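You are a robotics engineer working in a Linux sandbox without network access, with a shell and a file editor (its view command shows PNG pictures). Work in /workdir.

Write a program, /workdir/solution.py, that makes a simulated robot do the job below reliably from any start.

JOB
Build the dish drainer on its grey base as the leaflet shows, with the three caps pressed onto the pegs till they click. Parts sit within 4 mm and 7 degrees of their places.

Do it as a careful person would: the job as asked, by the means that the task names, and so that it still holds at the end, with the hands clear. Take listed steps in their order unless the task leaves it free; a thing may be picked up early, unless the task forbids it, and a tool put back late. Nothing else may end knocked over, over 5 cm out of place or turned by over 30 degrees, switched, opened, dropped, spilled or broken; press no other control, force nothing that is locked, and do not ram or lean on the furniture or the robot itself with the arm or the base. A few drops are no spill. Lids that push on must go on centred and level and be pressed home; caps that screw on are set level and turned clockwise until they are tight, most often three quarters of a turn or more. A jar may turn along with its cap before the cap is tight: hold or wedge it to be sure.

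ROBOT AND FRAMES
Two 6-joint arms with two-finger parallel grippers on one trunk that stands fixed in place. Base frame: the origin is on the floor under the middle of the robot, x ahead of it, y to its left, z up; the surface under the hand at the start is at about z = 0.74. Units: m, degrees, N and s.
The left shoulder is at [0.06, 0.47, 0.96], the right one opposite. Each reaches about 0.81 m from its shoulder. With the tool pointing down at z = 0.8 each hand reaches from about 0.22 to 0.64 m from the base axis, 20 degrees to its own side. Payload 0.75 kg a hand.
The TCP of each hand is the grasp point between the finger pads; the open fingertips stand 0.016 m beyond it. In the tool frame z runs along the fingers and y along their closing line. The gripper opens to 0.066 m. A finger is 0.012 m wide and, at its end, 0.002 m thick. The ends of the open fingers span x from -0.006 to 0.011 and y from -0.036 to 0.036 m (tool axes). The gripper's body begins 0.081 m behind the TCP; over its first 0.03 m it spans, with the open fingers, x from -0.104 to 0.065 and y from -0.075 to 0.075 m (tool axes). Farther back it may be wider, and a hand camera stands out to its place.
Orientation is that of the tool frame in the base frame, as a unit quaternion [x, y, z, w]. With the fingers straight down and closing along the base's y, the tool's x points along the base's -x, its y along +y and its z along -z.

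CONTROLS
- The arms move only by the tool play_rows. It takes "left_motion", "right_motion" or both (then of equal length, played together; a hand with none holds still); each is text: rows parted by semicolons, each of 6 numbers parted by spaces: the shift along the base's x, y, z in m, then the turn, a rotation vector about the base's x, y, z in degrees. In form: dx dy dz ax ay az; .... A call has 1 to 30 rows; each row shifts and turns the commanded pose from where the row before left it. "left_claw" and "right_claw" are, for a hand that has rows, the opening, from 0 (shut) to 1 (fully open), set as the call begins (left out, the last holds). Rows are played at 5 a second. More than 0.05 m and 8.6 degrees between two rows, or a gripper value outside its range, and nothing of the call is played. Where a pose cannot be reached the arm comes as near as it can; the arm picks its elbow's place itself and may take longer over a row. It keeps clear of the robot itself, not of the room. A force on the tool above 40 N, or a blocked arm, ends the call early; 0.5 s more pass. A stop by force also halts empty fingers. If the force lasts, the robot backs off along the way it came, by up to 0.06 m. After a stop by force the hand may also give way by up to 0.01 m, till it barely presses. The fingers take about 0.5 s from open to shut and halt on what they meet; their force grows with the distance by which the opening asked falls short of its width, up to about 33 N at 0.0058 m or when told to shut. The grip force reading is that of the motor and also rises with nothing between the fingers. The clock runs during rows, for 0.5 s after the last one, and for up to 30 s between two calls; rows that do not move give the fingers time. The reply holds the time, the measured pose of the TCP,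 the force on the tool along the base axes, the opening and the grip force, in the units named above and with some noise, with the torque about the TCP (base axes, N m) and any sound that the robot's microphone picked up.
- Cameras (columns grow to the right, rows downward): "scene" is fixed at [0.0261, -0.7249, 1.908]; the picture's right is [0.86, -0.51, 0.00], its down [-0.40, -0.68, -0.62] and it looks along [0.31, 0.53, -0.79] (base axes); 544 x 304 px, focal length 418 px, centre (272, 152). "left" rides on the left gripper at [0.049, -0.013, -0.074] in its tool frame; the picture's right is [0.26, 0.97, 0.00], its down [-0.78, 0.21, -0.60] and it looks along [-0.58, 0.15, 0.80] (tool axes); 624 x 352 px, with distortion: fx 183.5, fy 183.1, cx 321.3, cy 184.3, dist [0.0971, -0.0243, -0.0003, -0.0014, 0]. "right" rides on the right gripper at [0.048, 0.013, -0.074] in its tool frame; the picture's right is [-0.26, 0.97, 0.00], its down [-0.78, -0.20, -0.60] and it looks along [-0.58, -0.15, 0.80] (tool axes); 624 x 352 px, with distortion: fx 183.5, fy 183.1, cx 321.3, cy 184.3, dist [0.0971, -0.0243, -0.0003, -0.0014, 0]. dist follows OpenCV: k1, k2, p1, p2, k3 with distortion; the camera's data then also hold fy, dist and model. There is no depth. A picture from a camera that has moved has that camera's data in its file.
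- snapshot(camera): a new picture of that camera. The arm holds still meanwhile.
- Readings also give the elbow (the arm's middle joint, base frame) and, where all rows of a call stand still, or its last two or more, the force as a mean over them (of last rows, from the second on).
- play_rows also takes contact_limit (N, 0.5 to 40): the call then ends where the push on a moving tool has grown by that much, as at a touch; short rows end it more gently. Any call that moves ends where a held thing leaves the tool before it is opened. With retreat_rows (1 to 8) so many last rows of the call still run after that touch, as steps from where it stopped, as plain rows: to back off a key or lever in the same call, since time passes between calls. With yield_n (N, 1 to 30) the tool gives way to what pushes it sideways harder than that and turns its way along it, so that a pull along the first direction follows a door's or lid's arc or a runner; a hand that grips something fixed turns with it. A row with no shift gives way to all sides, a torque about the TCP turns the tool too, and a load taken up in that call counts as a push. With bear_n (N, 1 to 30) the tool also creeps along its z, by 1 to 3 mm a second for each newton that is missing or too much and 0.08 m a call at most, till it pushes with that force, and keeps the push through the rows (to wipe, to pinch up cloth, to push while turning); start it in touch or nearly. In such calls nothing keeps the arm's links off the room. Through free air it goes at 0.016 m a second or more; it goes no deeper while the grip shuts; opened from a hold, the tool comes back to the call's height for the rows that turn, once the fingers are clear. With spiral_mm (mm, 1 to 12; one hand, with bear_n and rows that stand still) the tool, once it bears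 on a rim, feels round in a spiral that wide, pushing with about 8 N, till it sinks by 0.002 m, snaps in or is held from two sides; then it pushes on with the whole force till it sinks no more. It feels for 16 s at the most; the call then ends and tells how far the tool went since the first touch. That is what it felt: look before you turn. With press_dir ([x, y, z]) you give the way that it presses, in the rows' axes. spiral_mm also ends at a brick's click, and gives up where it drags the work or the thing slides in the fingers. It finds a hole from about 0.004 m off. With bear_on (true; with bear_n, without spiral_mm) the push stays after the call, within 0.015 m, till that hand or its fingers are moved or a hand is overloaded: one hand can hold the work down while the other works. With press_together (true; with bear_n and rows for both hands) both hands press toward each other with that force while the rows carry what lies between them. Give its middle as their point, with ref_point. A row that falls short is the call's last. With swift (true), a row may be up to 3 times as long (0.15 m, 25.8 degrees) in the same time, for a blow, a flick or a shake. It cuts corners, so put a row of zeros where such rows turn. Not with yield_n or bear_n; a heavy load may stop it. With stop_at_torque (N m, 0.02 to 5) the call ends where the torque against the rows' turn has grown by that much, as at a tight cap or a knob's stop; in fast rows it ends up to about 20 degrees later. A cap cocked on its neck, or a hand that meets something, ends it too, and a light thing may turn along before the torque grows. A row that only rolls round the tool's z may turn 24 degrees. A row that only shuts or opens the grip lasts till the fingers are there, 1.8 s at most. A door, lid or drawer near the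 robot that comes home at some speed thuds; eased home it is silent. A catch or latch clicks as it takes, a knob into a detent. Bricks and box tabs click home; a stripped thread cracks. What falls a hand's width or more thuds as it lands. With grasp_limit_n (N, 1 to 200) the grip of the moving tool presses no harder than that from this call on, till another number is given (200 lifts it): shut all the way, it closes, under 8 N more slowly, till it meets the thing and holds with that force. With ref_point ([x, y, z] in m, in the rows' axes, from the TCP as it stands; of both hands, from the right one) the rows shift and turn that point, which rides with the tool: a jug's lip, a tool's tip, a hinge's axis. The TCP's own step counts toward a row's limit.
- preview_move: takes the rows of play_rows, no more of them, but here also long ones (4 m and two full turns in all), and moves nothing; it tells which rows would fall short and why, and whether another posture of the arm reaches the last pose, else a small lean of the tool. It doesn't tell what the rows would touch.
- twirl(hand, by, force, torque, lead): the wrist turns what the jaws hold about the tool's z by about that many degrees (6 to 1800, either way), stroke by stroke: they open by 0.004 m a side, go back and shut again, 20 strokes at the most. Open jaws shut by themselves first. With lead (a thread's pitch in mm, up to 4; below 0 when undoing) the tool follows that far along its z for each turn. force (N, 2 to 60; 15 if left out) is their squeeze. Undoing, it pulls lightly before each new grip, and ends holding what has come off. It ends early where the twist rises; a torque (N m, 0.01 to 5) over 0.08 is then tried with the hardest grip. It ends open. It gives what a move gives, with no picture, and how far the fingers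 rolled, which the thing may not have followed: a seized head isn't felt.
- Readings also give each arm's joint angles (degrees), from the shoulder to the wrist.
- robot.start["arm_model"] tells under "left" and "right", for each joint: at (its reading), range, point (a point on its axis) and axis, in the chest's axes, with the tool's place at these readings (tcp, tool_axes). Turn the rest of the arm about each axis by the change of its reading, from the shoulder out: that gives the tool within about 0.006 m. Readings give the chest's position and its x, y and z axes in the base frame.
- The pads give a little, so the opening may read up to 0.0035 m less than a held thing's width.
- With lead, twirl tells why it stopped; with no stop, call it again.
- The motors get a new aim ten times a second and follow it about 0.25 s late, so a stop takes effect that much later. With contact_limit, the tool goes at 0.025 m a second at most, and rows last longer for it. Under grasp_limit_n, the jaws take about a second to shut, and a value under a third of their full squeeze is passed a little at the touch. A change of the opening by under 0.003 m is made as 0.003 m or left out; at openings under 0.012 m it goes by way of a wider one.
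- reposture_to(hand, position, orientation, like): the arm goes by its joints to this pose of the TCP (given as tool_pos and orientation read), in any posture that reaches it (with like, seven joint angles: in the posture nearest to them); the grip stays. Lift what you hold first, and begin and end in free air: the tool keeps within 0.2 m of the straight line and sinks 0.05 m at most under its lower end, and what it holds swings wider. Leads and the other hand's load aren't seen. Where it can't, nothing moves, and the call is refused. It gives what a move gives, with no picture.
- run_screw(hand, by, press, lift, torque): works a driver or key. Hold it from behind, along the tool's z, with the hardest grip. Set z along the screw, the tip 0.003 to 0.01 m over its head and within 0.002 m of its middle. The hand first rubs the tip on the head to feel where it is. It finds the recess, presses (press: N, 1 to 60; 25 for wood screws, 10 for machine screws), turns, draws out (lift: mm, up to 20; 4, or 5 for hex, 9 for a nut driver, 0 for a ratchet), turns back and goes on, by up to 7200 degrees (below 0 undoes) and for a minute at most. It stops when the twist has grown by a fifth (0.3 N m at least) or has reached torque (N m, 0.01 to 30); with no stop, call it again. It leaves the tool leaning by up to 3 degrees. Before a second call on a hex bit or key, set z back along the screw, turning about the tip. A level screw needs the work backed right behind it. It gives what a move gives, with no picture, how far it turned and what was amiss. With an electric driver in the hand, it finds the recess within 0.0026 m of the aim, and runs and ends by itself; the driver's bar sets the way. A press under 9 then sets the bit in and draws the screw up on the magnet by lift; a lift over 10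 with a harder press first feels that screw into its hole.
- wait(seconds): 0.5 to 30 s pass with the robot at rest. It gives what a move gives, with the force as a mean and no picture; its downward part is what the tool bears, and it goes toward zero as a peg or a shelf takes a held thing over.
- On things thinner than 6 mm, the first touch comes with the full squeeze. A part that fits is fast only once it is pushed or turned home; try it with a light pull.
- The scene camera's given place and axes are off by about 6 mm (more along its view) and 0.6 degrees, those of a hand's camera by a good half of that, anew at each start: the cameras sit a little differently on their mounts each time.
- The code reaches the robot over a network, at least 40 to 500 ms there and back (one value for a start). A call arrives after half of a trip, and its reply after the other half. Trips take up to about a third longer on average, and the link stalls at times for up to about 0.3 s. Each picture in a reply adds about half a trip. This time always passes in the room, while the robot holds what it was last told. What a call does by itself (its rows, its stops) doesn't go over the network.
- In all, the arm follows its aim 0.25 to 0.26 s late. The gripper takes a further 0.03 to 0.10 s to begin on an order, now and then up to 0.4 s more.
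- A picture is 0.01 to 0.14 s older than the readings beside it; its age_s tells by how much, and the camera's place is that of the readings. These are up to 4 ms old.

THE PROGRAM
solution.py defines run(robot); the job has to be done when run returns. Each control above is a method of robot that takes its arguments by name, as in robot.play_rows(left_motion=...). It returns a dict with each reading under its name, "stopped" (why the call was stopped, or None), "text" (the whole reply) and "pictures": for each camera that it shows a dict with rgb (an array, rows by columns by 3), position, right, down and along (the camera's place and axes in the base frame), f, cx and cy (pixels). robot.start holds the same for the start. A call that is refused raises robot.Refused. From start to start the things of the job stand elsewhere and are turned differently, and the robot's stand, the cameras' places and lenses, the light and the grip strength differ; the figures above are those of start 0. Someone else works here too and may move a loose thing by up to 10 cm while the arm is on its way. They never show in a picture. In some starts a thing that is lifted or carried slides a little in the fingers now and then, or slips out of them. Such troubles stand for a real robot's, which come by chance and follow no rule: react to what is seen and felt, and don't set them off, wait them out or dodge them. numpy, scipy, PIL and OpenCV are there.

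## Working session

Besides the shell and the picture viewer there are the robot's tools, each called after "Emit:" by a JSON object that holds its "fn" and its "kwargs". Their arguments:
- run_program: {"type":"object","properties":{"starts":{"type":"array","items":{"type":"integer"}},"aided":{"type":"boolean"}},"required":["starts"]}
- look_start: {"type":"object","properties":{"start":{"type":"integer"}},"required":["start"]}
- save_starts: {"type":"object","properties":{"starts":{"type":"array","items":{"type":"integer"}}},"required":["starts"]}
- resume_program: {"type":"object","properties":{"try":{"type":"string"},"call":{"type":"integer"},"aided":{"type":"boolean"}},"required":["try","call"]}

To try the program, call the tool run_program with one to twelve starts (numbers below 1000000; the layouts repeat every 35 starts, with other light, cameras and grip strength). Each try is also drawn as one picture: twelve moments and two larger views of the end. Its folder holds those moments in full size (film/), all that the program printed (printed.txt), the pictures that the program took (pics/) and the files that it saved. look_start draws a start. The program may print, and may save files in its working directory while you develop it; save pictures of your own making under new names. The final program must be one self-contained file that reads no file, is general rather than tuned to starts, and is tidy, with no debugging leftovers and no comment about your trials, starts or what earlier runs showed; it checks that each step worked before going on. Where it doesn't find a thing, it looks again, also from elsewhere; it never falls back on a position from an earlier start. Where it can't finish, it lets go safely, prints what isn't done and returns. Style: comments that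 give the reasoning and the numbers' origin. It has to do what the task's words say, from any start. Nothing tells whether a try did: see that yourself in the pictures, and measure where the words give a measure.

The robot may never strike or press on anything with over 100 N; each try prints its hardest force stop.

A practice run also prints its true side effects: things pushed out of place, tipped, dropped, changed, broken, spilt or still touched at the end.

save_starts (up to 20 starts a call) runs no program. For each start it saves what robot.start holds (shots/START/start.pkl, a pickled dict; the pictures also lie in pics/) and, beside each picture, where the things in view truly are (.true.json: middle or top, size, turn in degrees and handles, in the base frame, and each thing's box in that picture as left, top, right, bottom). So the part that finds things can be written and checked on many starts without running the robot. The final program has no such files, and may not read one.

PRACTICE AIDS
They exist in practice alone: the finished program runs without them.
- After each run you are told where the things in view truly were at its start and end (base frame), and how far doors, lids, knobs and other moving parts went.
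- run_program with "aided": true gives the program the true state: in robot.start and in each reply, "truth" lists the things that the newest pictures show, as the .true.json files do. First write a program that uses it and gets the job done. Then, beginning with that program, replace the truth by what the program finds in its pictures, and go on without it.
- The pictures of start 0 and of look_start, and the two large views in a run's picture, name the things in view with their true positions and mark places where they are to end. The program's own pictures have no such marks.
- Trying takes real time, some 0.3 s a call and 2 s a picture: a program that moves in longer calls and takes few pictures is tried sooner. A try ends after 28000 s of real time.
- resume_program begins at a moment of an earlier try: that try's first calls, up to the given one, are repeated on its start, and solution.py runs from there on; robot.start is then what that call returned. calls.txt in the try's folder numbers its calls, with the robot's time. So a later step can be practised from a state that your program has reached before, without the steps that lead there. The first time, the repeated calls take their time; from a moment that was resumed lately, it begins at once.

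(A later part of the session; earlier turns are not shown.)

Emit:
{"fn": "run_program", "kwargs": {"starts": [0,4,9], "aided": true}}

```text
start 0: the program ran to its end; ended at 291 s after 366 calls; force stops 0; side effects: none; picture: runs/007_start0/film.png
truly, at the start (base frame, m): drainer base middle [0.516, 0.093, 0.75], turned -89.0 degrees; notched bearer middle [0.489, 0.57, 0.753], turned -70.0 degrees; notched bearer middle [0.39, 0.482, 0.753], turned -82.0 degrees; hoop rail middle [0.45, 0.293, 0.754], turned -1.0 degrees; hoop rail middle [0.498, 0.336, 0.754], turned 0.0 degrees; peg rail middle [0.475, 0.4, 0.761], turned 0.0 degrees; plate hoop middle [0.523, -0.131, 0.794], turned -85.0 degrees; plate hoop middle [0.527, -0.175, 0.794], turned -85.0 degrees; plate hoop middle [0.532, -0.219, 0.794], turned -85.0 degrees; plate hoop middle [0.536, -0.262, 0.794], turned -85.0 degrees; plate hoop middle [0.54, -0.306, 0.794], turned -85.0 degrees; glass peg middle [0.433, -0.161, 0.8], turned -85.0 degrees; glass peg middle [0.439, -0.227, 0.8], turned -85.0 degrees; glass peg middle [0.445, -0.293, 0.8], turned -85.0 degrees; cutlery cup middle [0.356, -0.331, 0.785], turned -171.0 degrees; peg cap middle [0.333, 0.034, 0.749], turned -47.0 degrees
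truly, at the end (base frame, m): drainer base middle [0.516, 0.093, 0.75], turned -89.0 degrees; notched bearer middle [0.489, 0.57, 0.753], turned -70.0 degrees; notched bearer middle [0.39, 0.482, 0.753], turned -82.0 degrees; hoop rail middle [0.45, 0.293, 0.754], turned -1.0 degrees; hoop rail middle [0.498, 0.336, 0.754], turned 0.0 degrees; peg rail middle [0.475, 0.4, 0.761], turned 0.0 degrees; plate hoop middle [0.523, -0.131, 0.794], turned -85.0 degrees; plate hoop middle [0.527, -0.175, 0.794], turned -85.0 degrees; plate hoop middle [0.532, -0.219, 0.794], turned -85.0 degrees; plate hoop middle [0.536, -0.262, 0.794], turned -85.0 degrees; plate hoop middle [0.54, -0.306, 0.794], turned -85.0 degrees; glass peg middle [0.433, -0.161, 0.8], turned -85.0 degrees; glass peg middle [0.439, -0.227, 0.8], turned -85.0 degrees; glass peg middle [0.445, -0.293, 0.8], turned -85.0 degrees; cutlery cup middle [0.356, -0.331, 0.785], turned -171.0 degrees; peg cap middle [0.333, 0.034, 0.749], turned -47.0 degrees
snap left 329
go left [0.3932 0.0595 0.9378] err mm [ 0.6  3.9 -1.7] deg [ 0.9 -0.  -0.9] F [-4.7, 9.0, -0.1] gap 0.066 0.0 t 247.7 
snap left 331
go left [0.5379 0.2094 0.9591] err mm [-0.3  3.9 -1.6] deg [ 1.1 -0.3  0.1] F [-11.2, 7.2, -2.8] gap 0.066 0.0 t 249.6 
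snap left 333
go left [0.4514 0.0868 0.9643] err mm [ -0.4   4.  -14.3] deg [1.3 0.6 0.1] F [3.0, -3.8, -2.1] gap 0.066 0.0 t 251.7 
snap left 335
go left [0.4244 0.4802 0.9255] err mm [-4.  -0.1  2.1] deg [-0.9  1.7 -0.1] F [-6.1, -2.1, -0.2] gap 0.066 0.0 t 254.6 
snap left 337
go left [0.3546 0.1967 0.9685] err mm [-2.6  6.2  2.8] deg [ 0.3 -0.1 -0.6] F [-5.0, 5.7, -1.2] gap 0.066 0.0 t 258.1 
snap left 339
go left [0.386  0.2453 0.9536] err mm [1.3 2.5 6.5] deg [ 0.3 -1.1 -0.5] F [1.0, 0.2, 2.9] gap 0.066 0.1 t 259.6 
snap left 341
go left [0.3251 0.1472 0.9598] err mm [0.9 8.4 0.8] deg [0.2 1.4 0.7] F [-5.1, 4.7, -0.6] gap 0.066 0.1 t 263.6 
snap left 343
go left [0.4502 0.208  0.9497] err mm [-2.5  4.8  0.6] deg [-0.7  1.6 -0.6] F [-6.8, 4.3, -3.0] gap 0.066 0.0 t 265.1 
snap left 345
go left [0.331  0.3589 0.9307] err mm [ 1.  -0.8  4.3] deg [-0.7  1.2 -0.5] F [4.4, -1.5, 0.4] gap 0.066 0.0 t 266.8 
snap left 347
go left [0.3176 0.3843 0.9528] err mm [-3.5  1.7  2.8] deg [-1.2  1.  -0.2] F [-5.0, 0.6, -2.9] gap 0.066 0.1 t 267.9 
snap left 349
go left [0.3954 0.4145 0.977 ] err mm [-2.6  2.1  3.4] deg [-0.5  2.1  0.4] F [-6.2, -0.2, -2.9] gap 0.066 0.0 t 270.1 
snap left 351
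go left [0.3828 0.1869 0.9743] err mm [-1.9  8.3  2.9] deg [-0.3  1.5 -0.6] F [-5.9, 5.1, -0.6] gap 0.066 0.0 t 272.0 
snap left 353
go left [0.295  0.1303 0.9254] err mm [0.5 8.3 3.3] deg [ 0.7 -0.4 -0.5] F [-2.2, 7.3, -0.7] gap 0.066 0.0 t 275.1 
snap left 355
go left [0.3123 0.3547 0.9798] err mm [0.2 7.2 3.7] deg [-0.6  0.2  0.5] F [4.8, -2.1, -0.2] gap 0.066 0.1 t 277.3 
snap left 357
go left [0.5336 0.4236 0.9611] err mm [-2.5  1.3  0.4] deg [-0.2  2.3  0.3] F [-10.2, 0.1, -1.6] gap 0.066 0.0 t 280.4 
snap left 359
go left [0.3769 0.1215 0.9601] err mm [-1.5  2.   0.7] deg [-0.1  1.6 -0.4] F [-6.5, 6.4, -1.5] gap 0.066 0.0 t 282.9 
snap left 361
go left [0.4148 0.3881 0.9301] err mm [-2.3  4.3  3.8] deg [0.1 2.4 0.2] F [-5.8, 0.7, -0.6] gap 0.066 0.1 t 285.0 
snap left 363
go left [0.3506 0.157  0.9311] err mm [-2.1  6.2  3. ] deg [-0.1  2.2 -0.3] F [-4.3, 4.7, -0.5] gap 0.066 0.1 t 287.0 
snap left 365
go left [0.3  0.35 1.03] err mm [1.4 0.3 2.7] deg [-0.6  0.2 -0.3] F [5.0, -3.0, 0.3] gap 0.066 0.2 t 290.6

start 4: the program ran to its end; ended at 324 s after 366 calls; force stops 0; side effects: none; picture: runs/007_start4/film.png
truly, at the start (base frame, m): drainer base middle [0.459, 0.038, 0.75], turned -92.0 degrees; notched bearer middle [0.37, 0.42, 0.753], turned -103.0 degrees; notched bearer middle [0.41, 0.515, 0.753], turned -87.0 degrees; hoop rail middle [0.407, 0.253, 0.754], turned 0.0 degrees; hoop rail middle [0.433, 0.302, 0.754], turned 2.0 degrees; peg rail middle [0.426, 0.356, 0.761], turned 1.0 degrees; plate hoop middle [0.528, -0.23, 0.794], turned -86.0 degrees; plate hoop middle [0.531, -0.274, 0.794], turned -86.0 degrees; plate hoop middle [0.535, -0.318, 0.794], turned -86.0 degrees; plate hoop middle [0.538, -0.361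, 0.794], turned -86.0 degrees; plate hoop middle [0.541, -0.405, 0.794], turned -86.0 degrees; glass peg middle [0.437, -0.259, 0.8], turned -86.0 degrees; glass peg middle [0.442, -0.325, 0.8], turned -86.0 degrees; glass peg middle [0.447, -0.39, 0.8], turned -86.0 degrees; cutlery cup middle [0.325, -0.261, 0.785], turned -74.0 degrees; peg cap middle [0.286, -0.378, 0.749], turned 116.0 degrees
truly, at the end (base frame, m): drainer base middle [0.459, 0.038, 0.75], turned -92.0 degrees; notched bearer middle [0.37, 0.42, 0.753], turned -103.0 degrees; notched bearer middle [0.41, 0.515, 0.753], turned -87.0 degrees; hoop rail middle [0.407, 0.253, 0.754], turned 0.0 degrees; hoop rail middle [0.433, 0.302, 0.754], turned 2.0 degrees; peg rail middle [0.426, 0.356, 0.761], turned 1.0 degrees; plate hoop middle [0.528, -0.23, 0.794], turned -86.0 degrees; plate hoop middle [0.531, -0.274, 0.794], turned -86.0 degrees; plate hoop middle [0.535, -0.318, 0.794], turned -86.0 degrees; plate hoop middle [0.538, -0.361, 0.794], turned -86.0 degrees; plate hoop middle [0.541, -0.405, 0.794], turned -86.0 degrees; glass peg middle [0.437, -0.259, 0.8], turned -86.0 degrees; glass peg middle [0.442, -0.325, 0.8], turned -86.0 degrees; glass peg middle [0.447, -0.39, 0.8], turned -86.0 degrees; cutlery cup middle [0.325, -0.261, 0.785], turned -74.0 degrees; peg cap middle [0.286, -0.378, 0.749], turned 116.0 degrees
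.0933 0.9246] err mm [-1.9  5.9  1.9] deg [-0.5  1.3  0.6] F [-4.3, 7.6, -1.5] gap 0.0659 0.0 t 274.9 
snap left 331
go left [0.3566 0.0716 0.9694] err mm [-1.6  5.3 -0.4] deg [-0.1 -0.2 -0.3] F [-6.0, 9.3, -3.2] gap 0.0659 0.0 t 277.3 
snap left 333
go left [0.403  0.2625 0.973 ] err mm [-4.8 -1.6 -2.9] deg [1.3 3.1 0. ] F [2.5, -3.4, -2.4] gap 0.0659 0.1 t 282.2 
snap left 335
go left [0.3309 0.251  0.9225] err mm [-4.3  4.7  2.4] deg [-0.2 -0.3 -0.7] F [-2.5, 5.5, 0.0] gap 0.0659 0.0 t 286.9 
snap left 337
go left [0.3249 0.1258 0.9595] err mm [-2.9  6.2 -1. ] deg [-0.   1.7  0.4] F [-5.4, 7.3, -2.1] gap 0.0659 0.1 t 290.3 
snap left 339
go left [0.3291 0.2269 0.9216] err mm [-3.8  3.4 -0.5] deg [ 0.4  2.2 -0.9] F [5.6, -4.0, -1.1] gap 0.0659 0.2 t 291.8 
snap left 341
go left [0.3136 0.346  0.9382] err mm [-4.4 -2.   3.5] deg [-1.1  0.8 -0.9] F [5.2, -2.2, 0.1] gap 0.0659 0.1 t 293.6 
snap left 343
go left [0.368  0.2948 0.9473] err mm [-6.1  5.5  2.4] deg [0.  2.4 0.4] F [-6.5, 2.7, -2.2] gap 0.0659 0.0 t 296.3 
snap left 345
go left [0.3841 0.3071 0.9368] err mm [-6.3  3.9  1.9] deg [-0.7  2.2 -0.4] F [-4.9, 2.8, -1.5] gap 0.0659 0.0 t 297.9 
snap left 347
go left [0.2678 0.1991 0.9365] err mm [-2.9  0.7  1.1] deg [-0.3  1.6 -0.6] F [5.9, -6.2, -0.9] gap 0.0659 0.0 t 299.6 
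snap left 349
go left [0.2852 0.1928 0.9246] err mm [-5.2  5.2  1.9] deg [-0.2 -0.4 -0.6] F [-2.1, 6.6, -1.8] gap 0.0659 0.0 t 302.0 
snap left 351
go left [0.3197 0.0185 0.9378] err mm [-4.7  3.5 -2.8] deg [ 0.4 -0.3 -0.9] F [-3.5, 11.3, -0.8] gap 0.0659 0.0 t 303.9 
snap left 353
go left [0.4685 0.1587 0.9591] err mm [-5.1  1.6 -8.9] deg [ 1.   0.2 -0.1] F [-6.4, 4.4, -2.5] gap 0.0659 0.0 t 305.9 
snap left 355
go left [0.3899 0.0425 0.9643] err mm [-3.3  2.8 -3.5] deg [-0.2  0.2  0.3] F [-7.6, 10.6, -3.2] gap 0.0659 0.1 t 308.2 
snap left 357
go left [0.3932 0.4344 0.9255] err mm [-7.3 -1.1  1.8] deg [-0.7  2.  -0.2] F [-7.3, -1.3, -0.1] gap 0.0659 0.0 t 311.3 
snap left 359
go left [0.2846 0.1559 0.9685] err mm [-5.4  3.9 -0.1] deg [-0.2 -0.2 -0.6] F [-3.5, 6.7, -1.2] gap 0.0659 0.0 t 314.9 
snap left 361
go left [0.3158 0.1969 0.9536] err mm [-3.3  1.9  0.2] deg [ 0.1 -0.4 -0.8] F [4.7, -5.3, 1.2] gap 0.0659 0.1 t 316.2 
snap left 363
go left [0.2817 0.0984 0.9598] err mm [-3.   4.7 -0.6] deg [0.6 2.  0.1] F [-5.0, 7.0, -0.5] gap 0.0659 0.1 t 320.2 
snap left 365
go left [0.3  0.35 1.03] err mm [-1.5 -3.6  2.9] deg [-0.7  0.7 -0.8] F [3.6, -1.5, -0.5] gap 0.0659 0.0 t 323.7

start 9: the program ran to its end; ended at 366 s after 366 calls; force stops 0; side effects: none; picture: runs/007_start9/film.png
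truly, at the start (base frame, m): drainer base middle [0.428, 0.0, 0.75], turned -90.0 degrees; notched bearer middle [0.411, 0.372, 0.753], turned 90.0 degrees; notched bearer middle [0.41, 0.463, 0.753], turned 70.0 degrees; hoop rail middle [0.424, 0.202, 0.754], turned 1.0 degrees; hoop rail middle [0.425, 0.245, 0.754], turned 0.0 degrees; peg rail middle [0.438, 0.31, 0.761], turned -2.0 degrees; plate hoop middle [0.501, -0.218, 0.794], turned -77.0 degrees; plate hoop middle [0.511, -0.261, 0.794], turned -77.0 degrees; plate hoop middle [0.521, -0.304, 0.794], turned -77.0 degrees; plate hoop middle [0.53, -0.347, 0.794], turned -77.0 degrees; plate hoop middle [0.54, -0.39, 0.794], turned -77.0 degrees; glass peg middle [0.415, -0.26, 0.8], turned -77.0 degrees; glass peg middle [0.43, -0.325, 0.8], turned -77.0 degrees; glass peg middle [0.445, -0.389, 0.8], turned -77.0 degrees; cutlery cup middle [0.311, -0.291, 0.785], turned 147.0 degrees; peg cap middle [0.341, -0.426, 0.749], turned -170.0 degrees
truly, at the end (base frame, m): drainer base middle [0.428, 0.0, 0.75], turned -90.0 degrees; notched bearer middle [0.411, 0.372, 0.753], turned 90.0 degrees; notched bearer middle [0.41, 0.463, 0.753], turned 70.0 degrees; hoop rail middle [0.424, 0.202, 0.754], turned 1.0 degrees; hoop rail middle [0.425, 0.245, 0.754], turned 0.0 degrees; peg rail middle [0.438, 0.31, 0.761], turned -2.0 degrees; plate hoop middle [0.511, -0.261, 0.794], turned -77.0 degrees; plate hoop middle [0.521, -0.304, 0.794], turned -77.0 degrees; plate hoop middle [0.53, -0.347, 0.794], turned -77.0 degrees; plate hoop middle [0.54, -0.39, 0.794], turned -77.0 degrees; glass peg middle [0.415, -0.26, 0.8], turned -77.0 degrees; glass peg middle [0.43, -0.325, 0.8], turned -77.0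 degrees; glass peg middle [0.445, -0.389, 0.8], turned -77.0 degrees; cutlery cup middle [0.311, -0.291, 0.785], turned 147.0 degrees; peg cap middle [0.341, -0.426, 0.749], turned -170.0 degrees; peg cap middle [0.265, -0.118, 0.749], turned 164.0 degrees
6 0.1428 0.9469] err mm [-5.8  1.2  1.6] deg [0.3 2.3 0.2] F [-6.9, 5.8, -1.9] gap 0.0659 0.1 t 316.9 
snap left 331
go left [0.297  0.3004 0.9265] err mm [-2.7 -1.8  5.9] deg [-0.2  1.9 -0.6] F [4.5, -4.1, 0.5] gap 0.0659 0.1 t 319.0 
snap left 333
go left [0.2699 0.134  0.9299] err mm [-3.6  2.2  4.3] deg [-0.3  1.8 -0.3] F [-3.7, 6.4, -1.3] gap 0.0659 0.0 t 321.1 
snap left 335
go left [0.2946 0.2403 0.959 ] err mm [-3.8  0.5 -1. ] deg [ 0.9 -0.2 -1. ] F [-0.4, -0.6, -3.7] gap 0.0659 0.1 t 325.0 
snap left 337
go left [0.3395 0.0852 0.9211] err mm [-4.2  5.9  2.1] deg [-0.4  0.2  0.7] F [-4.5, 7.5, -1.5] gap 0.0659 0.1 t 327.3 
snap left 339
go left [0.3231 0.0606 0.9246] err mm [-3.5  4.6  2.8] deg [-0.2  1.   0.5] F [-6.6, 7.4, -0.8] gap 0.0659 0.0 t 329.4 
snap left 341
go left [0.3196 0.0402 0.9694] err mm [0.7 3.9 1.1] deg [ 0.3 -0.4 -0.4] F [-4.2, 10.1, -2.4] gap 0.0659 0.0 t 332.1 
snap left 343
go left [0.3809 0.2215 0.973 ] err mm [-4.1  0.2  0.5] deg [1.4 3.3 0.2] F [-2.9, 0.3, -3.0] gap 0.0659 0.1 t 337.2 
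snap left 345
go left [0.2921 0.2274 0.9225] err mm [-1.8  3.9  5.7] deg [ 0.1 -0.3 -0.7] F [-1.5, 5.1, -0.3] gap 0.0659 0.1 t 342.1 
snap left 347
go left [0.2986 0.0919 0.9595] err mm [-3.6  3.4  2.4] deg [0.1 1.8 0.2] F [-5.4, 7.4, -1.2] gap 0.0659 0.1 t 345.6 
snap left 349
go left [0.3104 0.1935 0.9216] err mm [-1.1 -0.6  5.6] deg [ 0.5  2.  -0.9] F [5.5, -4.6, -0.6] gap 0.0659 0.0 t 347.3 
snap left 351
go left [0.2892 0.3203 0.9382] err mm [-4.2 -3.4  7.7] deg [-1.2  1.1 -1.3] F [4.1, -3.3, 0.2] gap 0.0659 0.0 t 349.5 
snap left 353
go left [0.3481 0.257  0.9473] err mm [-4.   4.1  3.2] deg [0.1 2.8 0.2] F [-6.3, 3.7, -2.3] gap 0.0659 0.0 t 352.5 
snap left 355
go left [0.3584 0.2735 0.9368] err mm [-0.1  2.1  6.6] deg [-1.1  1.9 -0.4] F [3.1, 0.1, 2.8] gap 0.0659 0.0 t 354.4 
snap left 357
go left [0.2404 0.1687 0.9365] err mm [-1.3  3.3  2.5] deg [-0.4  1.6 -0.7] F [2.9, -2.5, 0.3] gap 0.0659 0.0 t 356.3 
snap left 359
go left [0.2483 0.1644 0.9246] err mm [-2.   5.5  4.6] deg [-0.2 -0.5 -0.5] F [-1.6, 6.7, -1.2] gap 0.0659 0.0 t 359.0 
snap left 361
go left [ 0.2797 -0.0097  0.9378] err mm [ 0.9  5.4 -0.4] deg [ 0.6 -0.5 -1.1] F [-2.8, 11.2, -1.5] gap 0.0659 0.0 t 361.2 
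snap left 363
go left [0.4293 0.1247 0.9591] err mm [ -3.9   4.2 -10.9] deg [ 1.4 -0.1 -0.5] F [-2.3, 2.2, -3.6] gap 0.0659 0.1 t 363.6 
snap left 365
go left [0.3  0.35 1.03] err mm [ 0.9 -0.6  7. ] deg [-0.9 -0.3  0. ] F [5.3, -3.1, 1.9] gap 0.0659 0.0 t 366.3
```

```bash
ls /workdir/runs
```

```text
003_start6
004_start0
005_start0
006_start0
007_start0
007_start4
007_start9
```

```bash
cd /workdir; ls -la --time-style=full-iso runs/007_*/ | grep -E 'log.pkl|film.png|printed|runs'; ls --time-style=full-iso -l runs/007_start*/pics | awk 'NR%100==2'; grep '^go' runs/007_start0/printed.txt | sed -n 3,103p | cut -c1-130
```

```text
runs/007_start0/:
-rw-r--r-- 1 agent agent  1255229 1970-01-01 00:00:00.000000000 +0000 film.png
-rw-r--r-- 1 agent agent 77926589 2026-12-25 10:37:57.530558069 +0000 log.pkl
-rw-r--r-- 1 agent agent    30441 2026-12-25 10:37:57.374787929 +0000 printed.txt
runs/007_start4/:
-rw-r--r-- 1 agent agent  1271379 1970-01-01 00:00:00.000000000 +0000 film.png
-rw-r--r-- 1 agent agent 77927971 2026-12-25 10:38:20.270558900 +0000 log.pkl
-rw-r--r-- 1 agent agent    30674 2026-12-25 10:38:20.170558897 +0000 printed.txt
runs/007_start9/:
-rw-r--r-- 1 agent agent  1273178 1970-01-01 00:00:00.000000000 +0000 film.png
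-rw-r--r-- 1 agent agent 77927254 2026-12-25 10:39:03.178560469 +0000 log.pkl
-rw-r--r-- 1 agent agent    30689 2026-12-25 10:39:03.088298812 +0000 printed.txt
total 31968
-rw-r--r-- 1 agent agent 288602 1970-01-01 00:00:00.000000000 +0000 182_right.png
-rw-r--r-- 1 agent agent 256005 1970-01-01 00:00:00.000000000 +0000 361_left.png
-rw-r--r-- 1 agent agent    276 1970-01-01 00:00:00.000000000 +0000 119_right.json
-rw-r--r-- 1 agent agent    278 1970-01-01 00:00:00.000000000 +0000 285_left.json
-rw-r--r-- 1 agent agent 295779 1970-01-01 00:00:00.000000000 +0000 029_right.png
-rw-r--r-- 1 agent agent 297600 1970-01-01 00:00:00.000000000 +0000 207_right.png
-rw-r--r-- 1 agent agent 325682 1970-01-01 00:00:00.000000000 +0000 385_left.png
go right [ 0.4  -0.1   0.95] err mm [-2.4 -7.5 -1.3] deg [-0.1  1.8 -0.2] F [-6.2, -6.3, -0.5] gap 0.066 0.0 t 6.4 
go right [ 0.4 -0.1  0.9] err mm [ 1.  -4.1  5.1] deg [ 0.6  1.  -0.1] F [0.6, 0.0, 3.1] gap 0.066 0.0 t 7.6 
go right [ 0.402 -0.1    0.9  ] err mm [-1.6 -4.3  2. ] deg [0.3 1.3 0. ] F [-2.9, -3.1, 2.3] gap 0.066 0.1 t 8.5 
go right [ 0.404 -0.1    0.9  ] err mm [-3.5 -4.4  0.5] deg [0.2 1.3 0.1] F [-4.8, -4.6, 1.5] gap 0.066 0.1 t 9.3 
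go right [ 0.406 -0.1    0.9  ] err mm [-5.7 -3.8 -0.8] deg [0.1 1.5 0.4] F [-6.0, -5.7, -0.2] gap 0.066 0.0 t 10.2 
go right [ 0.408 -0.1    0.9  ] err mm [-6.  -3.9 -1.1] deg [0.1 1.5 0.4] F [-7.1, -6.3, -0.9] gap 0.066 0.0 t 11.0 
go right [ 0.41 -0.1   0.9 ] err mm [-6.2 -3.8 -1.4] deg [0.1 1.5 0.4] F [-6.7, -6.7, 0.1] gap 0.066 0.1 t 11.8 
go right [ 0.408 -0.1    0.9  ] err mm [-4.1 -3.7 -1.3] deg [0.1 1.5 0.4] F [-2.7, -2.3, -1.1] gap 0.066 0.2 t 12.7 
go right [ 0.406 -0.1    0.9  ] err mm [-1.9 -3.5 -1.2] deg [0.1 1.4 0.4] F [1.7, 1.4, 1.0] gap 0.066 0.2 t 13.5 
go right [ 0.404 -0.1    0.9  ] err mm [ 0.2 -3.5 -1.4] deg [-0.   1.4  0.4] F [4.1, 3.7, 0.9] gap 0.066 0.0 t 14.4 
go right [ 0.402 -0.1    0.9  ] err mm [ 0.  -3.8 -3. ] deg [-0.2  1.5  0.3] F [6.3, 5.2, -0.3] gap 0.066 0.1 t 15.2 
go right [ 0.4 -0.1  0.9] err mm [-0.5 -4.  -5.6] deg [-0.3  1.6  0.3] F [6.6, 5.8, -1.2] gap 0.066 0.1 t 16.1 
go right [ 0.398 -0.1    0.9  ] err mm [-0.4 -3.6 -6.5] deg [-0.4  1.8  0.3] F [7.3, 6.4, -2.2] gap 0.066 0.0 t 17.0 
go right [ 0.396 -0.1    0.9  ] err mm [ 0.  -3.2 -6.9] deg [-0.4  1.8  0.3] F [7.0, 7.0, -0.7] gap 0.066 0.1 t 17.8 
go right [ 0.394 -0.1    0.9  ] err mm [ 0.1 -4.5 -6.6] deg [-0.4  1.8  0.3] F [6.6, 7.4, -1.6] gap 0.066 0.1 t 18.6 
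go right [ 0.392 -0.1    0.9  ] err mm [ 0.3 -4.3 -6.6] deg [-0.4  1.8  0.3] F [7.7, 6.6, -1.4] gap 0.066 0.1 t 19.4 
go right [ 0.39 -0.1   0.9 ] err mm [ 0.5 -4.2 -6.6] deg [-0.4  1.8  0.3] F [6.9, 6.8, -1.5] gap 0.066 0.1 t 20.2 
go right [ 0.392 -0.1    0.9  ] err mm [-2.  -4.6 -6.3] deg [-0.4  1.8  0.3] F [1.6, 1.5, -2.4] gap 0.066 0.1 t 21.1 
go right [ 0.394 -0.1    0.9  ] err mm [-4.  -4.6 -6.2] deg [-0.4  1.8  0.3] F [-1.5, -1.1, -2.5] gap 0.066 0.0 t 21.9 
go right [ 0.396 -0.1    0.9  ] err mm [-5.  -4.2 -5. ] deg [-0.4  1.8  0.3] F [-3.4, -3.5, -2.5] gap 0.066 0.1 t 22.9 
go right [ 0.398 -0.1    0.9  ] err mm [-6.2 -4.6 -4.2] deg [-0.3  1.7  0.3] F [-5.1, -3.9, -2.5] gap 0.066 0.1 t 23.6 
go right [ 0.4 -0.1  0.9] err mm [-5.7 -4.4 -2.3] deg [-0.1  1.7  0.4] F [-6.6, -5.5, -1.2] gap 0.066 0.0 t 24.5 
go right [ 0.4   -0.098  0.9  ] err mm [-4.4 -5.  -1.3] deg [0.1 1.5 0.4] F [-6.1, -6.4, 0.0] gap 0.066 0.0 t 25.4 
go right [ 0.4   -0.096  0.9  ] err mm [-3.2 -5.7 -0.7] deg [0.1 1.5 0.4] F [-6.3, -7.5, -0.5] gap 0.066 0.1 t 26.2 
go right [ 0.4   -0.094  0.9  ] err mm [-2.9 -6.6 -1. ] deg [-0.   1.5  0.4] F [-5.4, -7.0, -1.0] gap 0.066 0.1 t 27.1 
go right [ 0.4   -0.092  0.9  ] err mm [-3.2 -6.1 -0.5] deg [-0.   1.5  0.4] F [-5.8, -7.8, -1.0] gap 0.066 0.1 t 27.9 
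go right [ 0.4  -0.09  0.9 ] err mm [-2.6 -7.  -0.8] deg [-0.   1.5  0.4] F [-6.0, -7.5, -0.4] gap 0.066 0.1 t 28.7 
go right [ 0.4   -0.092  0.9  ] err mm [-2.4 -4.7 -0.8] deg [-0.   1.5  0.4] F [-2.8, -4.2, 0.2] gap 0.066 0.1 t 29.6 
go right [ 0.4   -0.094  0.9  ] err mm [-2.5 -2.7 -0.8] deg [-0.   1.5  0.4] F [0.7, 1.4, 0.4] gap 0.066 0.0 t 30.4 
go right [ 0.4   -0.096  0.9  ] err mm [-2.8 -0.9 -1.8] deg [-0.1  1.5  0.3] F [4.5, 5.6, 0.0] gap 0.066 0.0 t 31.3 
go right [ 0.4   -0.098  0.9  ] err mm [-2.9 -1.  -3.3] deg [-0.3  1.6  0.3] F [4.9, 5.8, -0.6] gap 0.066 0.0 t 32.1 
go right [ 0.4 -0.1  0.9] err mm [-2.9 -1.3 -5.4] deg [-0.3  1.9  0.4] F [6.5, 7.3, -1.5] gap 0.066 0.0 t 32.9 
go right [ 0.4   -0.102  0.9  ] err mm [-3.3 -0.5 -6.5] deg [-0.3  1.9  0.4] F [6.2, 8.3, -1.3] gap 0.066 0.1 t 33.8 
go right [ 0.4   -0.104  0.9  ] err mm [-3.2 -0.8 -6.6] deg [-0.4  2.   0.4] F [6.1, 8.7, -0.9] gap 0.066 0.0 t 34.6 
go right [ 0.4   -0.106  0.9  ] err mm [-4.2 -0.5 -7. ] deg [-0.4  2.   0.4] F [5.8, 9.2, -1.8] gap 0.066 0.1 t 35.4 
go right [ 0.4   -0.108  0.9  ] err mm [-2.8 -1.5 -7.1] deg [-0.3  1.9  0.4] F [6.6, 7.6, -1.3] gap 0.066 0.1 t 36.2 
go right [ 0.4  -0.11  0.9 ] err mm [-3.8 -1.3 -6.5] deg [-0.4  1.8  0.5] F [6.0, 8.4, -2.1] gap 0.066 0.1 t 37.0 
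go right [ 0.4   -0.108  0.9  ] err mm [-3.9 -3.6 -6.5] deg [-0.4  1.8  0.5] F [0.5, 1.3, -2.4] gap 0.066 0.0 t 37.9 
go right [ 0.4   -0.106  0.9  ] err mm [-4.1 -5.8 -6.4] deg [-0.4  1.9  0.5] F [-3.3, -3.5, -2.6] gap 0.066 0.1 t 38.7 
go right [ 0.4   -0.104  0.9  ] err mm [-2.8 -6.5 -4.1] deg [-0.3  1.7  0.3] F [-3.8, -4.2, -1.9] gap 0.066 0.0 t 39.6 
go right [ 0.4   -0.102  0.9  ] err mm [-2.4 -6.7 -2.1] deg [-0.2  1.5  0.3] F [-4.4, -6.5, -1.3] gap 0.066 0.1 t 40.4 
go right [ 0.4 -0.1  0.9] err mm [-3.1 -6.  -0.9] deg [-0.   1.5  0.4] F [-5.5, -5.9, -1.3] gap 0.066 0.2 t 41.2 
go right [ 0.4   -0.1    0.902] err mm [-3.5 -6.3 -3.1] deg [-0.2  1.5  0.3] F [-4.1, -4.4, -1.6] gap 0.066 0.0 t 42.1 
go right [ 0.4   -0.1    0.904] err mm [-3.5 -6.7 -4.6] deg [-0.3  1.7  0.3] F [-4.2, -5.9, -1.8] gap 0.066 0.0 t 42.9 
go right [ 0.4   -0.1    0.906] err mm [-3.8 -7.  -6.2] deg [-0.4  1.8  0.3] F [-3.2, -4.1, -2.5] gap 0.066 0.1 t 43.8 
go right [ 0.4   -0.1    0.908] err mm [-3.  -5.9 -6.3] deg [-0.5  1.8  0.4] F [-3.6, -4.5, -1.8] gap 0.066 0.1 t 44.6 
go right [ 0.4  -0.1   0.91] err mm [-3.3 -6.3 -7.9] deg [-0.6  2.   0.3] F [-1.6, -3.2, -3.7] gap 0.066 0.2 t 45.4 
go right [ 0.4   -0.1    0.908] err mm [-3.2 -6.2 -5.3] deg [-0.5  1.9  0.3] F [-2.4, -3.9, -2.4] gap 0.066 0.0 t 46.3 
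go right [ 0.4   -0.1    0.906] err mm [-2.3 -5.1 -2.9] deg [-0.3  1.6  0.3] F [-2.0, -2.5, -0.2] gap 0.066 0.1 t 47.1 
go right [ 0.4   -0.1    0.904] err mm [-1.5 -4.  -0.4] deg [-0.   1.4  0.4] F [0.7, -0.1, 0.8] gap 0.066 0.0 t 48.0 
go right [ 0.4   -0.1    0.902] err mm [-0.8 -3.5  2.1] deg [0.2 1.2 0.4] F [0.7, 0.8, 2.1] gap 0.066 0.0 t 48.8 
go right [ 0.4 -0.1  0.9] err mm [-0.2 -2.8  4.1] deg [0.4 1.  0.4] F [1.6, 0.6, 2.6] gap 0.066 0.0 t 49.6 
go right [ 0.4   -0.1    0.898] err mm [-0.1 -2.8  4.6] deg [0.6 0.9 0.3] F [1.8, 0.6, 3.1] gap 0.066 0.1 t 50.5 
go right [ 0.4   -0.1    0.896] err mm [ 0.3 -2.8  4.7] deg [0.6 0.9 0.3] F [2.0, 1.0, 3.3] gap 0.066 0.0 t 51.3 
go right [ 0.4   -0.1    0.894] err mm [ 0.1 -2.4  4.5] deg [0.6 0.9 0.3] F [1.3, 0.8, 3.3] gap 0.066 0.0 t 52.1 
go right [ 0.4   -0.1    0.892] err mm [-0.1 -2.6  4.7] deg [0.4 0.9 0.4] F [1.3, 1.5, 3.6] gap 0.066 0.1 t 52.9 
go right [ 0.4  -0.1   0.89] err mm [-0.2 -2.7  4.6] deg [0.4 0.9 0.3] F [1.3, 0.5, 3.8] gap 0.066 0.1 t 53.7 
go right [ 0.4   -0.1    0.892] err mm [-0.3 -2.8  2.4] deg [0.4 0.9 0.3] F [0.2, -0.1, 2.2] gap 0.066 0.0 t 54.6 
go right [ 0.4   -0.1    0.894] err mm [-1.5 -4.  -0.1] deg [0.1 1.3 0.4] F [-1.8, -1.8, 0.3] gap 0.066 0.1 t 55.4 
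go right [ 0.4   -0.1    0.896] err mm [-2.1 -4.5 -2.3] deg [-0.   1.5  0.4] F [-0.6, -1.7, -0.7] gap 0.066 0.1 t 56.3 
go right [ 0.4   -0.1    0.898] err mm [-2.9 -5.4 -4.8] deg [-0.3  1.7  0.3] F [-2.8, -3.5, -1.1] gap 0.066 0.1 t 57.1 
go right [ 0.4 -0.1  0.9] err mm [-3.3 -5.8 -6.9] deg [-0.4  1.8  0.3] F [-0.6, -1.5, -2.7] gap 0.066 0.1 t 57.9 
go right [ 0.4 -0.1  0.9] err mm [-2.7 -1.9 -5.4] deg [-0.3  1.7  0.4] F [4.7, 5.7, -0.6] gap 0.066 0.1 t 58.8 
go right [ 0.4 -0.1  0.9] err mm [-3.2 -1.6 -6.9] deg [-0.6  1.7  0.4] F [6.0, 7.8, -1.4] gap 0.066 0.1 t 59.6 
go right [ 0.4 -0.1  0.9] err mm [-2.6 -2.  -6.4] deg [-0.6  1.5  0.5] F [6.7, 8.4, -1.0] gap 0.066 0.0 t 60.4 
go right [ 0.4 -0.1  0.9] err mm [-3.7 -3.3 -7.1] deg [0.  1.8 0.7] F [2.8, 3.1, -1.8] gap 0.066 0.1 t 61.3 
go right [ 0.4 -0.1  0.9] err mm [-3.4 -7.9 -7.4] deg [-0.3  2.1  0.1] F [-2.0, -3.5, -3.7] gap 0.066 0.0 t 62.1 
go right [ 0.4 -0.1  0.9] err mm [-3.2 -7.2 -4.7] deg [-0.1  1.7  0.1] F [-3.5, -4.7, -1.9] gap 0.066 0.0 t 62.9 
go right [ 0.4 -0.1  0.9] err mm [-2.9 -7.2 -2. ] deg [0.2 1.4 0.6] F [-5.6, -5.8, -0.1] gap 0.066 0.0 t 63.8 
go right [ 0.4 -0.1  0.9] err mm [-3.1 -6.6 -0.6] deg [-0.1  1.5  0.4] F [-5.5, -7.1, 0.1] gap 0.066 0.0 t 64.6 
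go right [ 0.4 -0.1  0.9] err mm [-2.2 -7.3 -0.8] deg [0.3 1.5 0.3] F [-5.9, -7.1, -0.2] gap 0.066 0.1 t 65.4 
go right [ 0.4 -0.1  0.9] err mm [-1.9 -5.2 -0.2] deg [-0.2  1.2  0.2] F [-2.0, -1.9, 1.2] gap 0.066 0.1 t 66.3 
go right [ 0.4 -0.1  0.9] err mm [-2.3 -2.  -1.2] deg [0.2 1.4 0.3] F [3.6, 5.2, 0.9] gap 0.066 0.0 t 67.1 
go right [ 0.4 -0.1  0.9] err mm [-3.4 -1.3 -3. ] deg [-0.3  1.4  0.3] F [4.9, 4.9, 0.5] gap 0.066 0.1 t 67.9 
go right [ 0.4 -0.1  0.9] err mm [-5.5 -3.3 -4.6] deg [-0.2  1.7  0.4] F [-3.3, -1.5, -1.2] gap 0.066 0.0 t 68.8 
go right [ 0.4 -0.1  0.9] err mm [-6.3 -4.4 -4.2] deg [-0.1  1.6  0.4] F [-4.9, -3.1, -1.7] gap 0.066 0.1 t 69.6 
go right [ 0.4 -0.1  0.9] err mm [-6.1 -3.9 -0.7] deg [-0.1  1.5  0.5] F [-6.3, -5.1, -0.4] gap 0.066 0.0 t 70.4 
go right [ 0.4 -0.1  0.9] err mm [-2.5 -2.7  0. ] deg [0.3 1.5 0.6] F [1.2, 1.2, 1.4] gap 0.066 0.1 t 71.4 
go right [ 0.4 -0.1  0.9] err mm [ 0.9 -3.7 -1.1] deg [0.1 1.3 0.5] F [5.4, 3.3, 0.3] gap 0.066 0.1 t 72.2 
go right [ 0.4 -0.1  0.9] err mm [-0.3 -3.6 -4.7] deg [0.1 1.6 0.6] F [6.6, 5.9, -0.6] gap 0.066 0.2 t 73.0 
go right [ 0.4 -0.1  0.9] err mm [-0.4 -4.4 -7. ] deg [-0.3  2.   0.4] F [8.2, 6.5, -1.4] gap 0.066 0.0 t 74.0 
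go right [ 0.4 -0.1  0.9] err mm [ 0.1 -4.6 -6.7] deg [-0.4  1.9  0.4] F [7.4, 7.2, -1.9] gap 0.066 0.0 t 74.8 
go right [ 0.4 -0.1  0.9] err mm [ 0.1 -4.5 -6.4] deg [-0.2  2.   0.4] F [6.8, 7.2, -1.9] gap 0.066 0.0 t 75.6 
go right [ 0.4 -0.1  0.9] err mm [-2.4 -5.2 -6.9] deg [-0.5  1.6  0.2] F [2.2, 2.1, -2.4] gap 0.066 0.1 t 76.5 
go right [ 0.4 -0.1  0.9] err mm [-5.1 -4.2 -5.9] deg [-0.5  1.8  0.1] F [-4.2, -4.4, -2.1] gap 0.066 0.0 t 77.3 
go right [ 0.4 -0.1  0.9] err mm [-5.4 -4.6 -3.8] deg [-0.2  1.7  0.6] F [-5.2, -5.5, -1.8] gap 0.066 0.1 t 78.1 
go right [ 0.4 -0.1  0.9] err mm [-5.4 -4.1 -3.6] deg [-0.1  1.5  0.1] F [-4.6, -2.1, -0.6] gap 0.066 0.1 t 79.1 
go right [ 0.4 -0.1  0.9] err mm [-6.  -4.  -3.1] deg [-0.3  1.5  0.2] F [-5.6, -4.9, -0.4] gap 0.066 0.0 t 79.9 
go right [ 0.4 -0.1  0.9] err mm [-5.  -4.3 -2.7] deg [-0.   1.7  0.1] F [-3.7, -2.0, -1.2] gap 0.066 0.1 t 80.7 
go right [ 0.4 -0.1  0.9] err mm [-4.  -5.4 -2.7] deg [-0.1  1.7  0.4] F [-5.1, -5.5, -1.7] gap 0.066 0.1 t 81.6 
go right [ 0.4 -0.1  0.9] err mm [-2.4 -6.4 -2.2] deg [-0.3  1.5  0.4] F [-2.7, -4.6, -0.8] gap 0.066 0.0 t 82.4 
go right [ 0.4 -0.1  0.9] err mm [-2.3 -5.2 -2.1] deg [0.1 1.5 0.5] F [-1.5, -2.3, 0.3] gap 0.066 0.1 t 83.2 
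go right [ 0.4 -0.1  0.9] err mm [-1.9 -5.6 -2.1] deg [-0.   1.4  0.6] F [-2.0, -4.7, -0.7] gap 0.066 0.2 t 84.1 
go right [ 0.4 -0.1  0.9] err mm [-2.2 -5.2 -2. ] deg [-0.2  1.3  0.7] F [-1.7, -2.8, -0.3] gap 0.066 0.0 t 84.9 
go right [ 0.4 -0.1  0.9] err mm [-2.3 -5.2 -2. ] deg [-0.1  1.5  0.6] F [-3.1, -5.0, 0.2] gap 0.066 0.0 t 85.7 
go right [ 0.4 -0.1  0.9] err mm [-2.5 -5.3 -2. ] deg [-0.1  1.5 -0.4] F [-1.9, -2.8, -0.8] gap 0.066 0.0 t 86.6 
go right [ 0.4 -0.1  0.9] err mm [-3.3 -5.  -1.9] deg [-0.3  1.5 -0.1] F [-5.5, -4.2, -1.1] gap 0.066 0.0 t 87.4 
go right [ 0.4 -0.1  0.9] err mm [-4.3 -3.  -1.7] deg [0.1 1.4 0.1] F [-2.5, -2.6, -0.4] gap 0.066 0.1 t 88.2 
go right [ 0.4  -0.1   0.96] err mm [ -4.   -2.8 -12.2] deg [-1.   2.2  0.5] F [0.6, 0.4, -6.0] gap 0.066 0.1 t 89.5 
go right [ 0.4024 -0.1569  0.9299] err mm [-6.5 -1.7  2.2] deg [ 0.4  1.2 -0.4] F [-7.6, -5.6, -1.3] gap 0.066 0.0 t 90.7 
go right [ 0.3915 -0.2758  0.9493] err mm [-1.1 -0.3 -0.1] deg [-0.9  2.4  0.1] F [7.7, 2.6, 0.0] gap 0.066 0.1 t 93.2 
```

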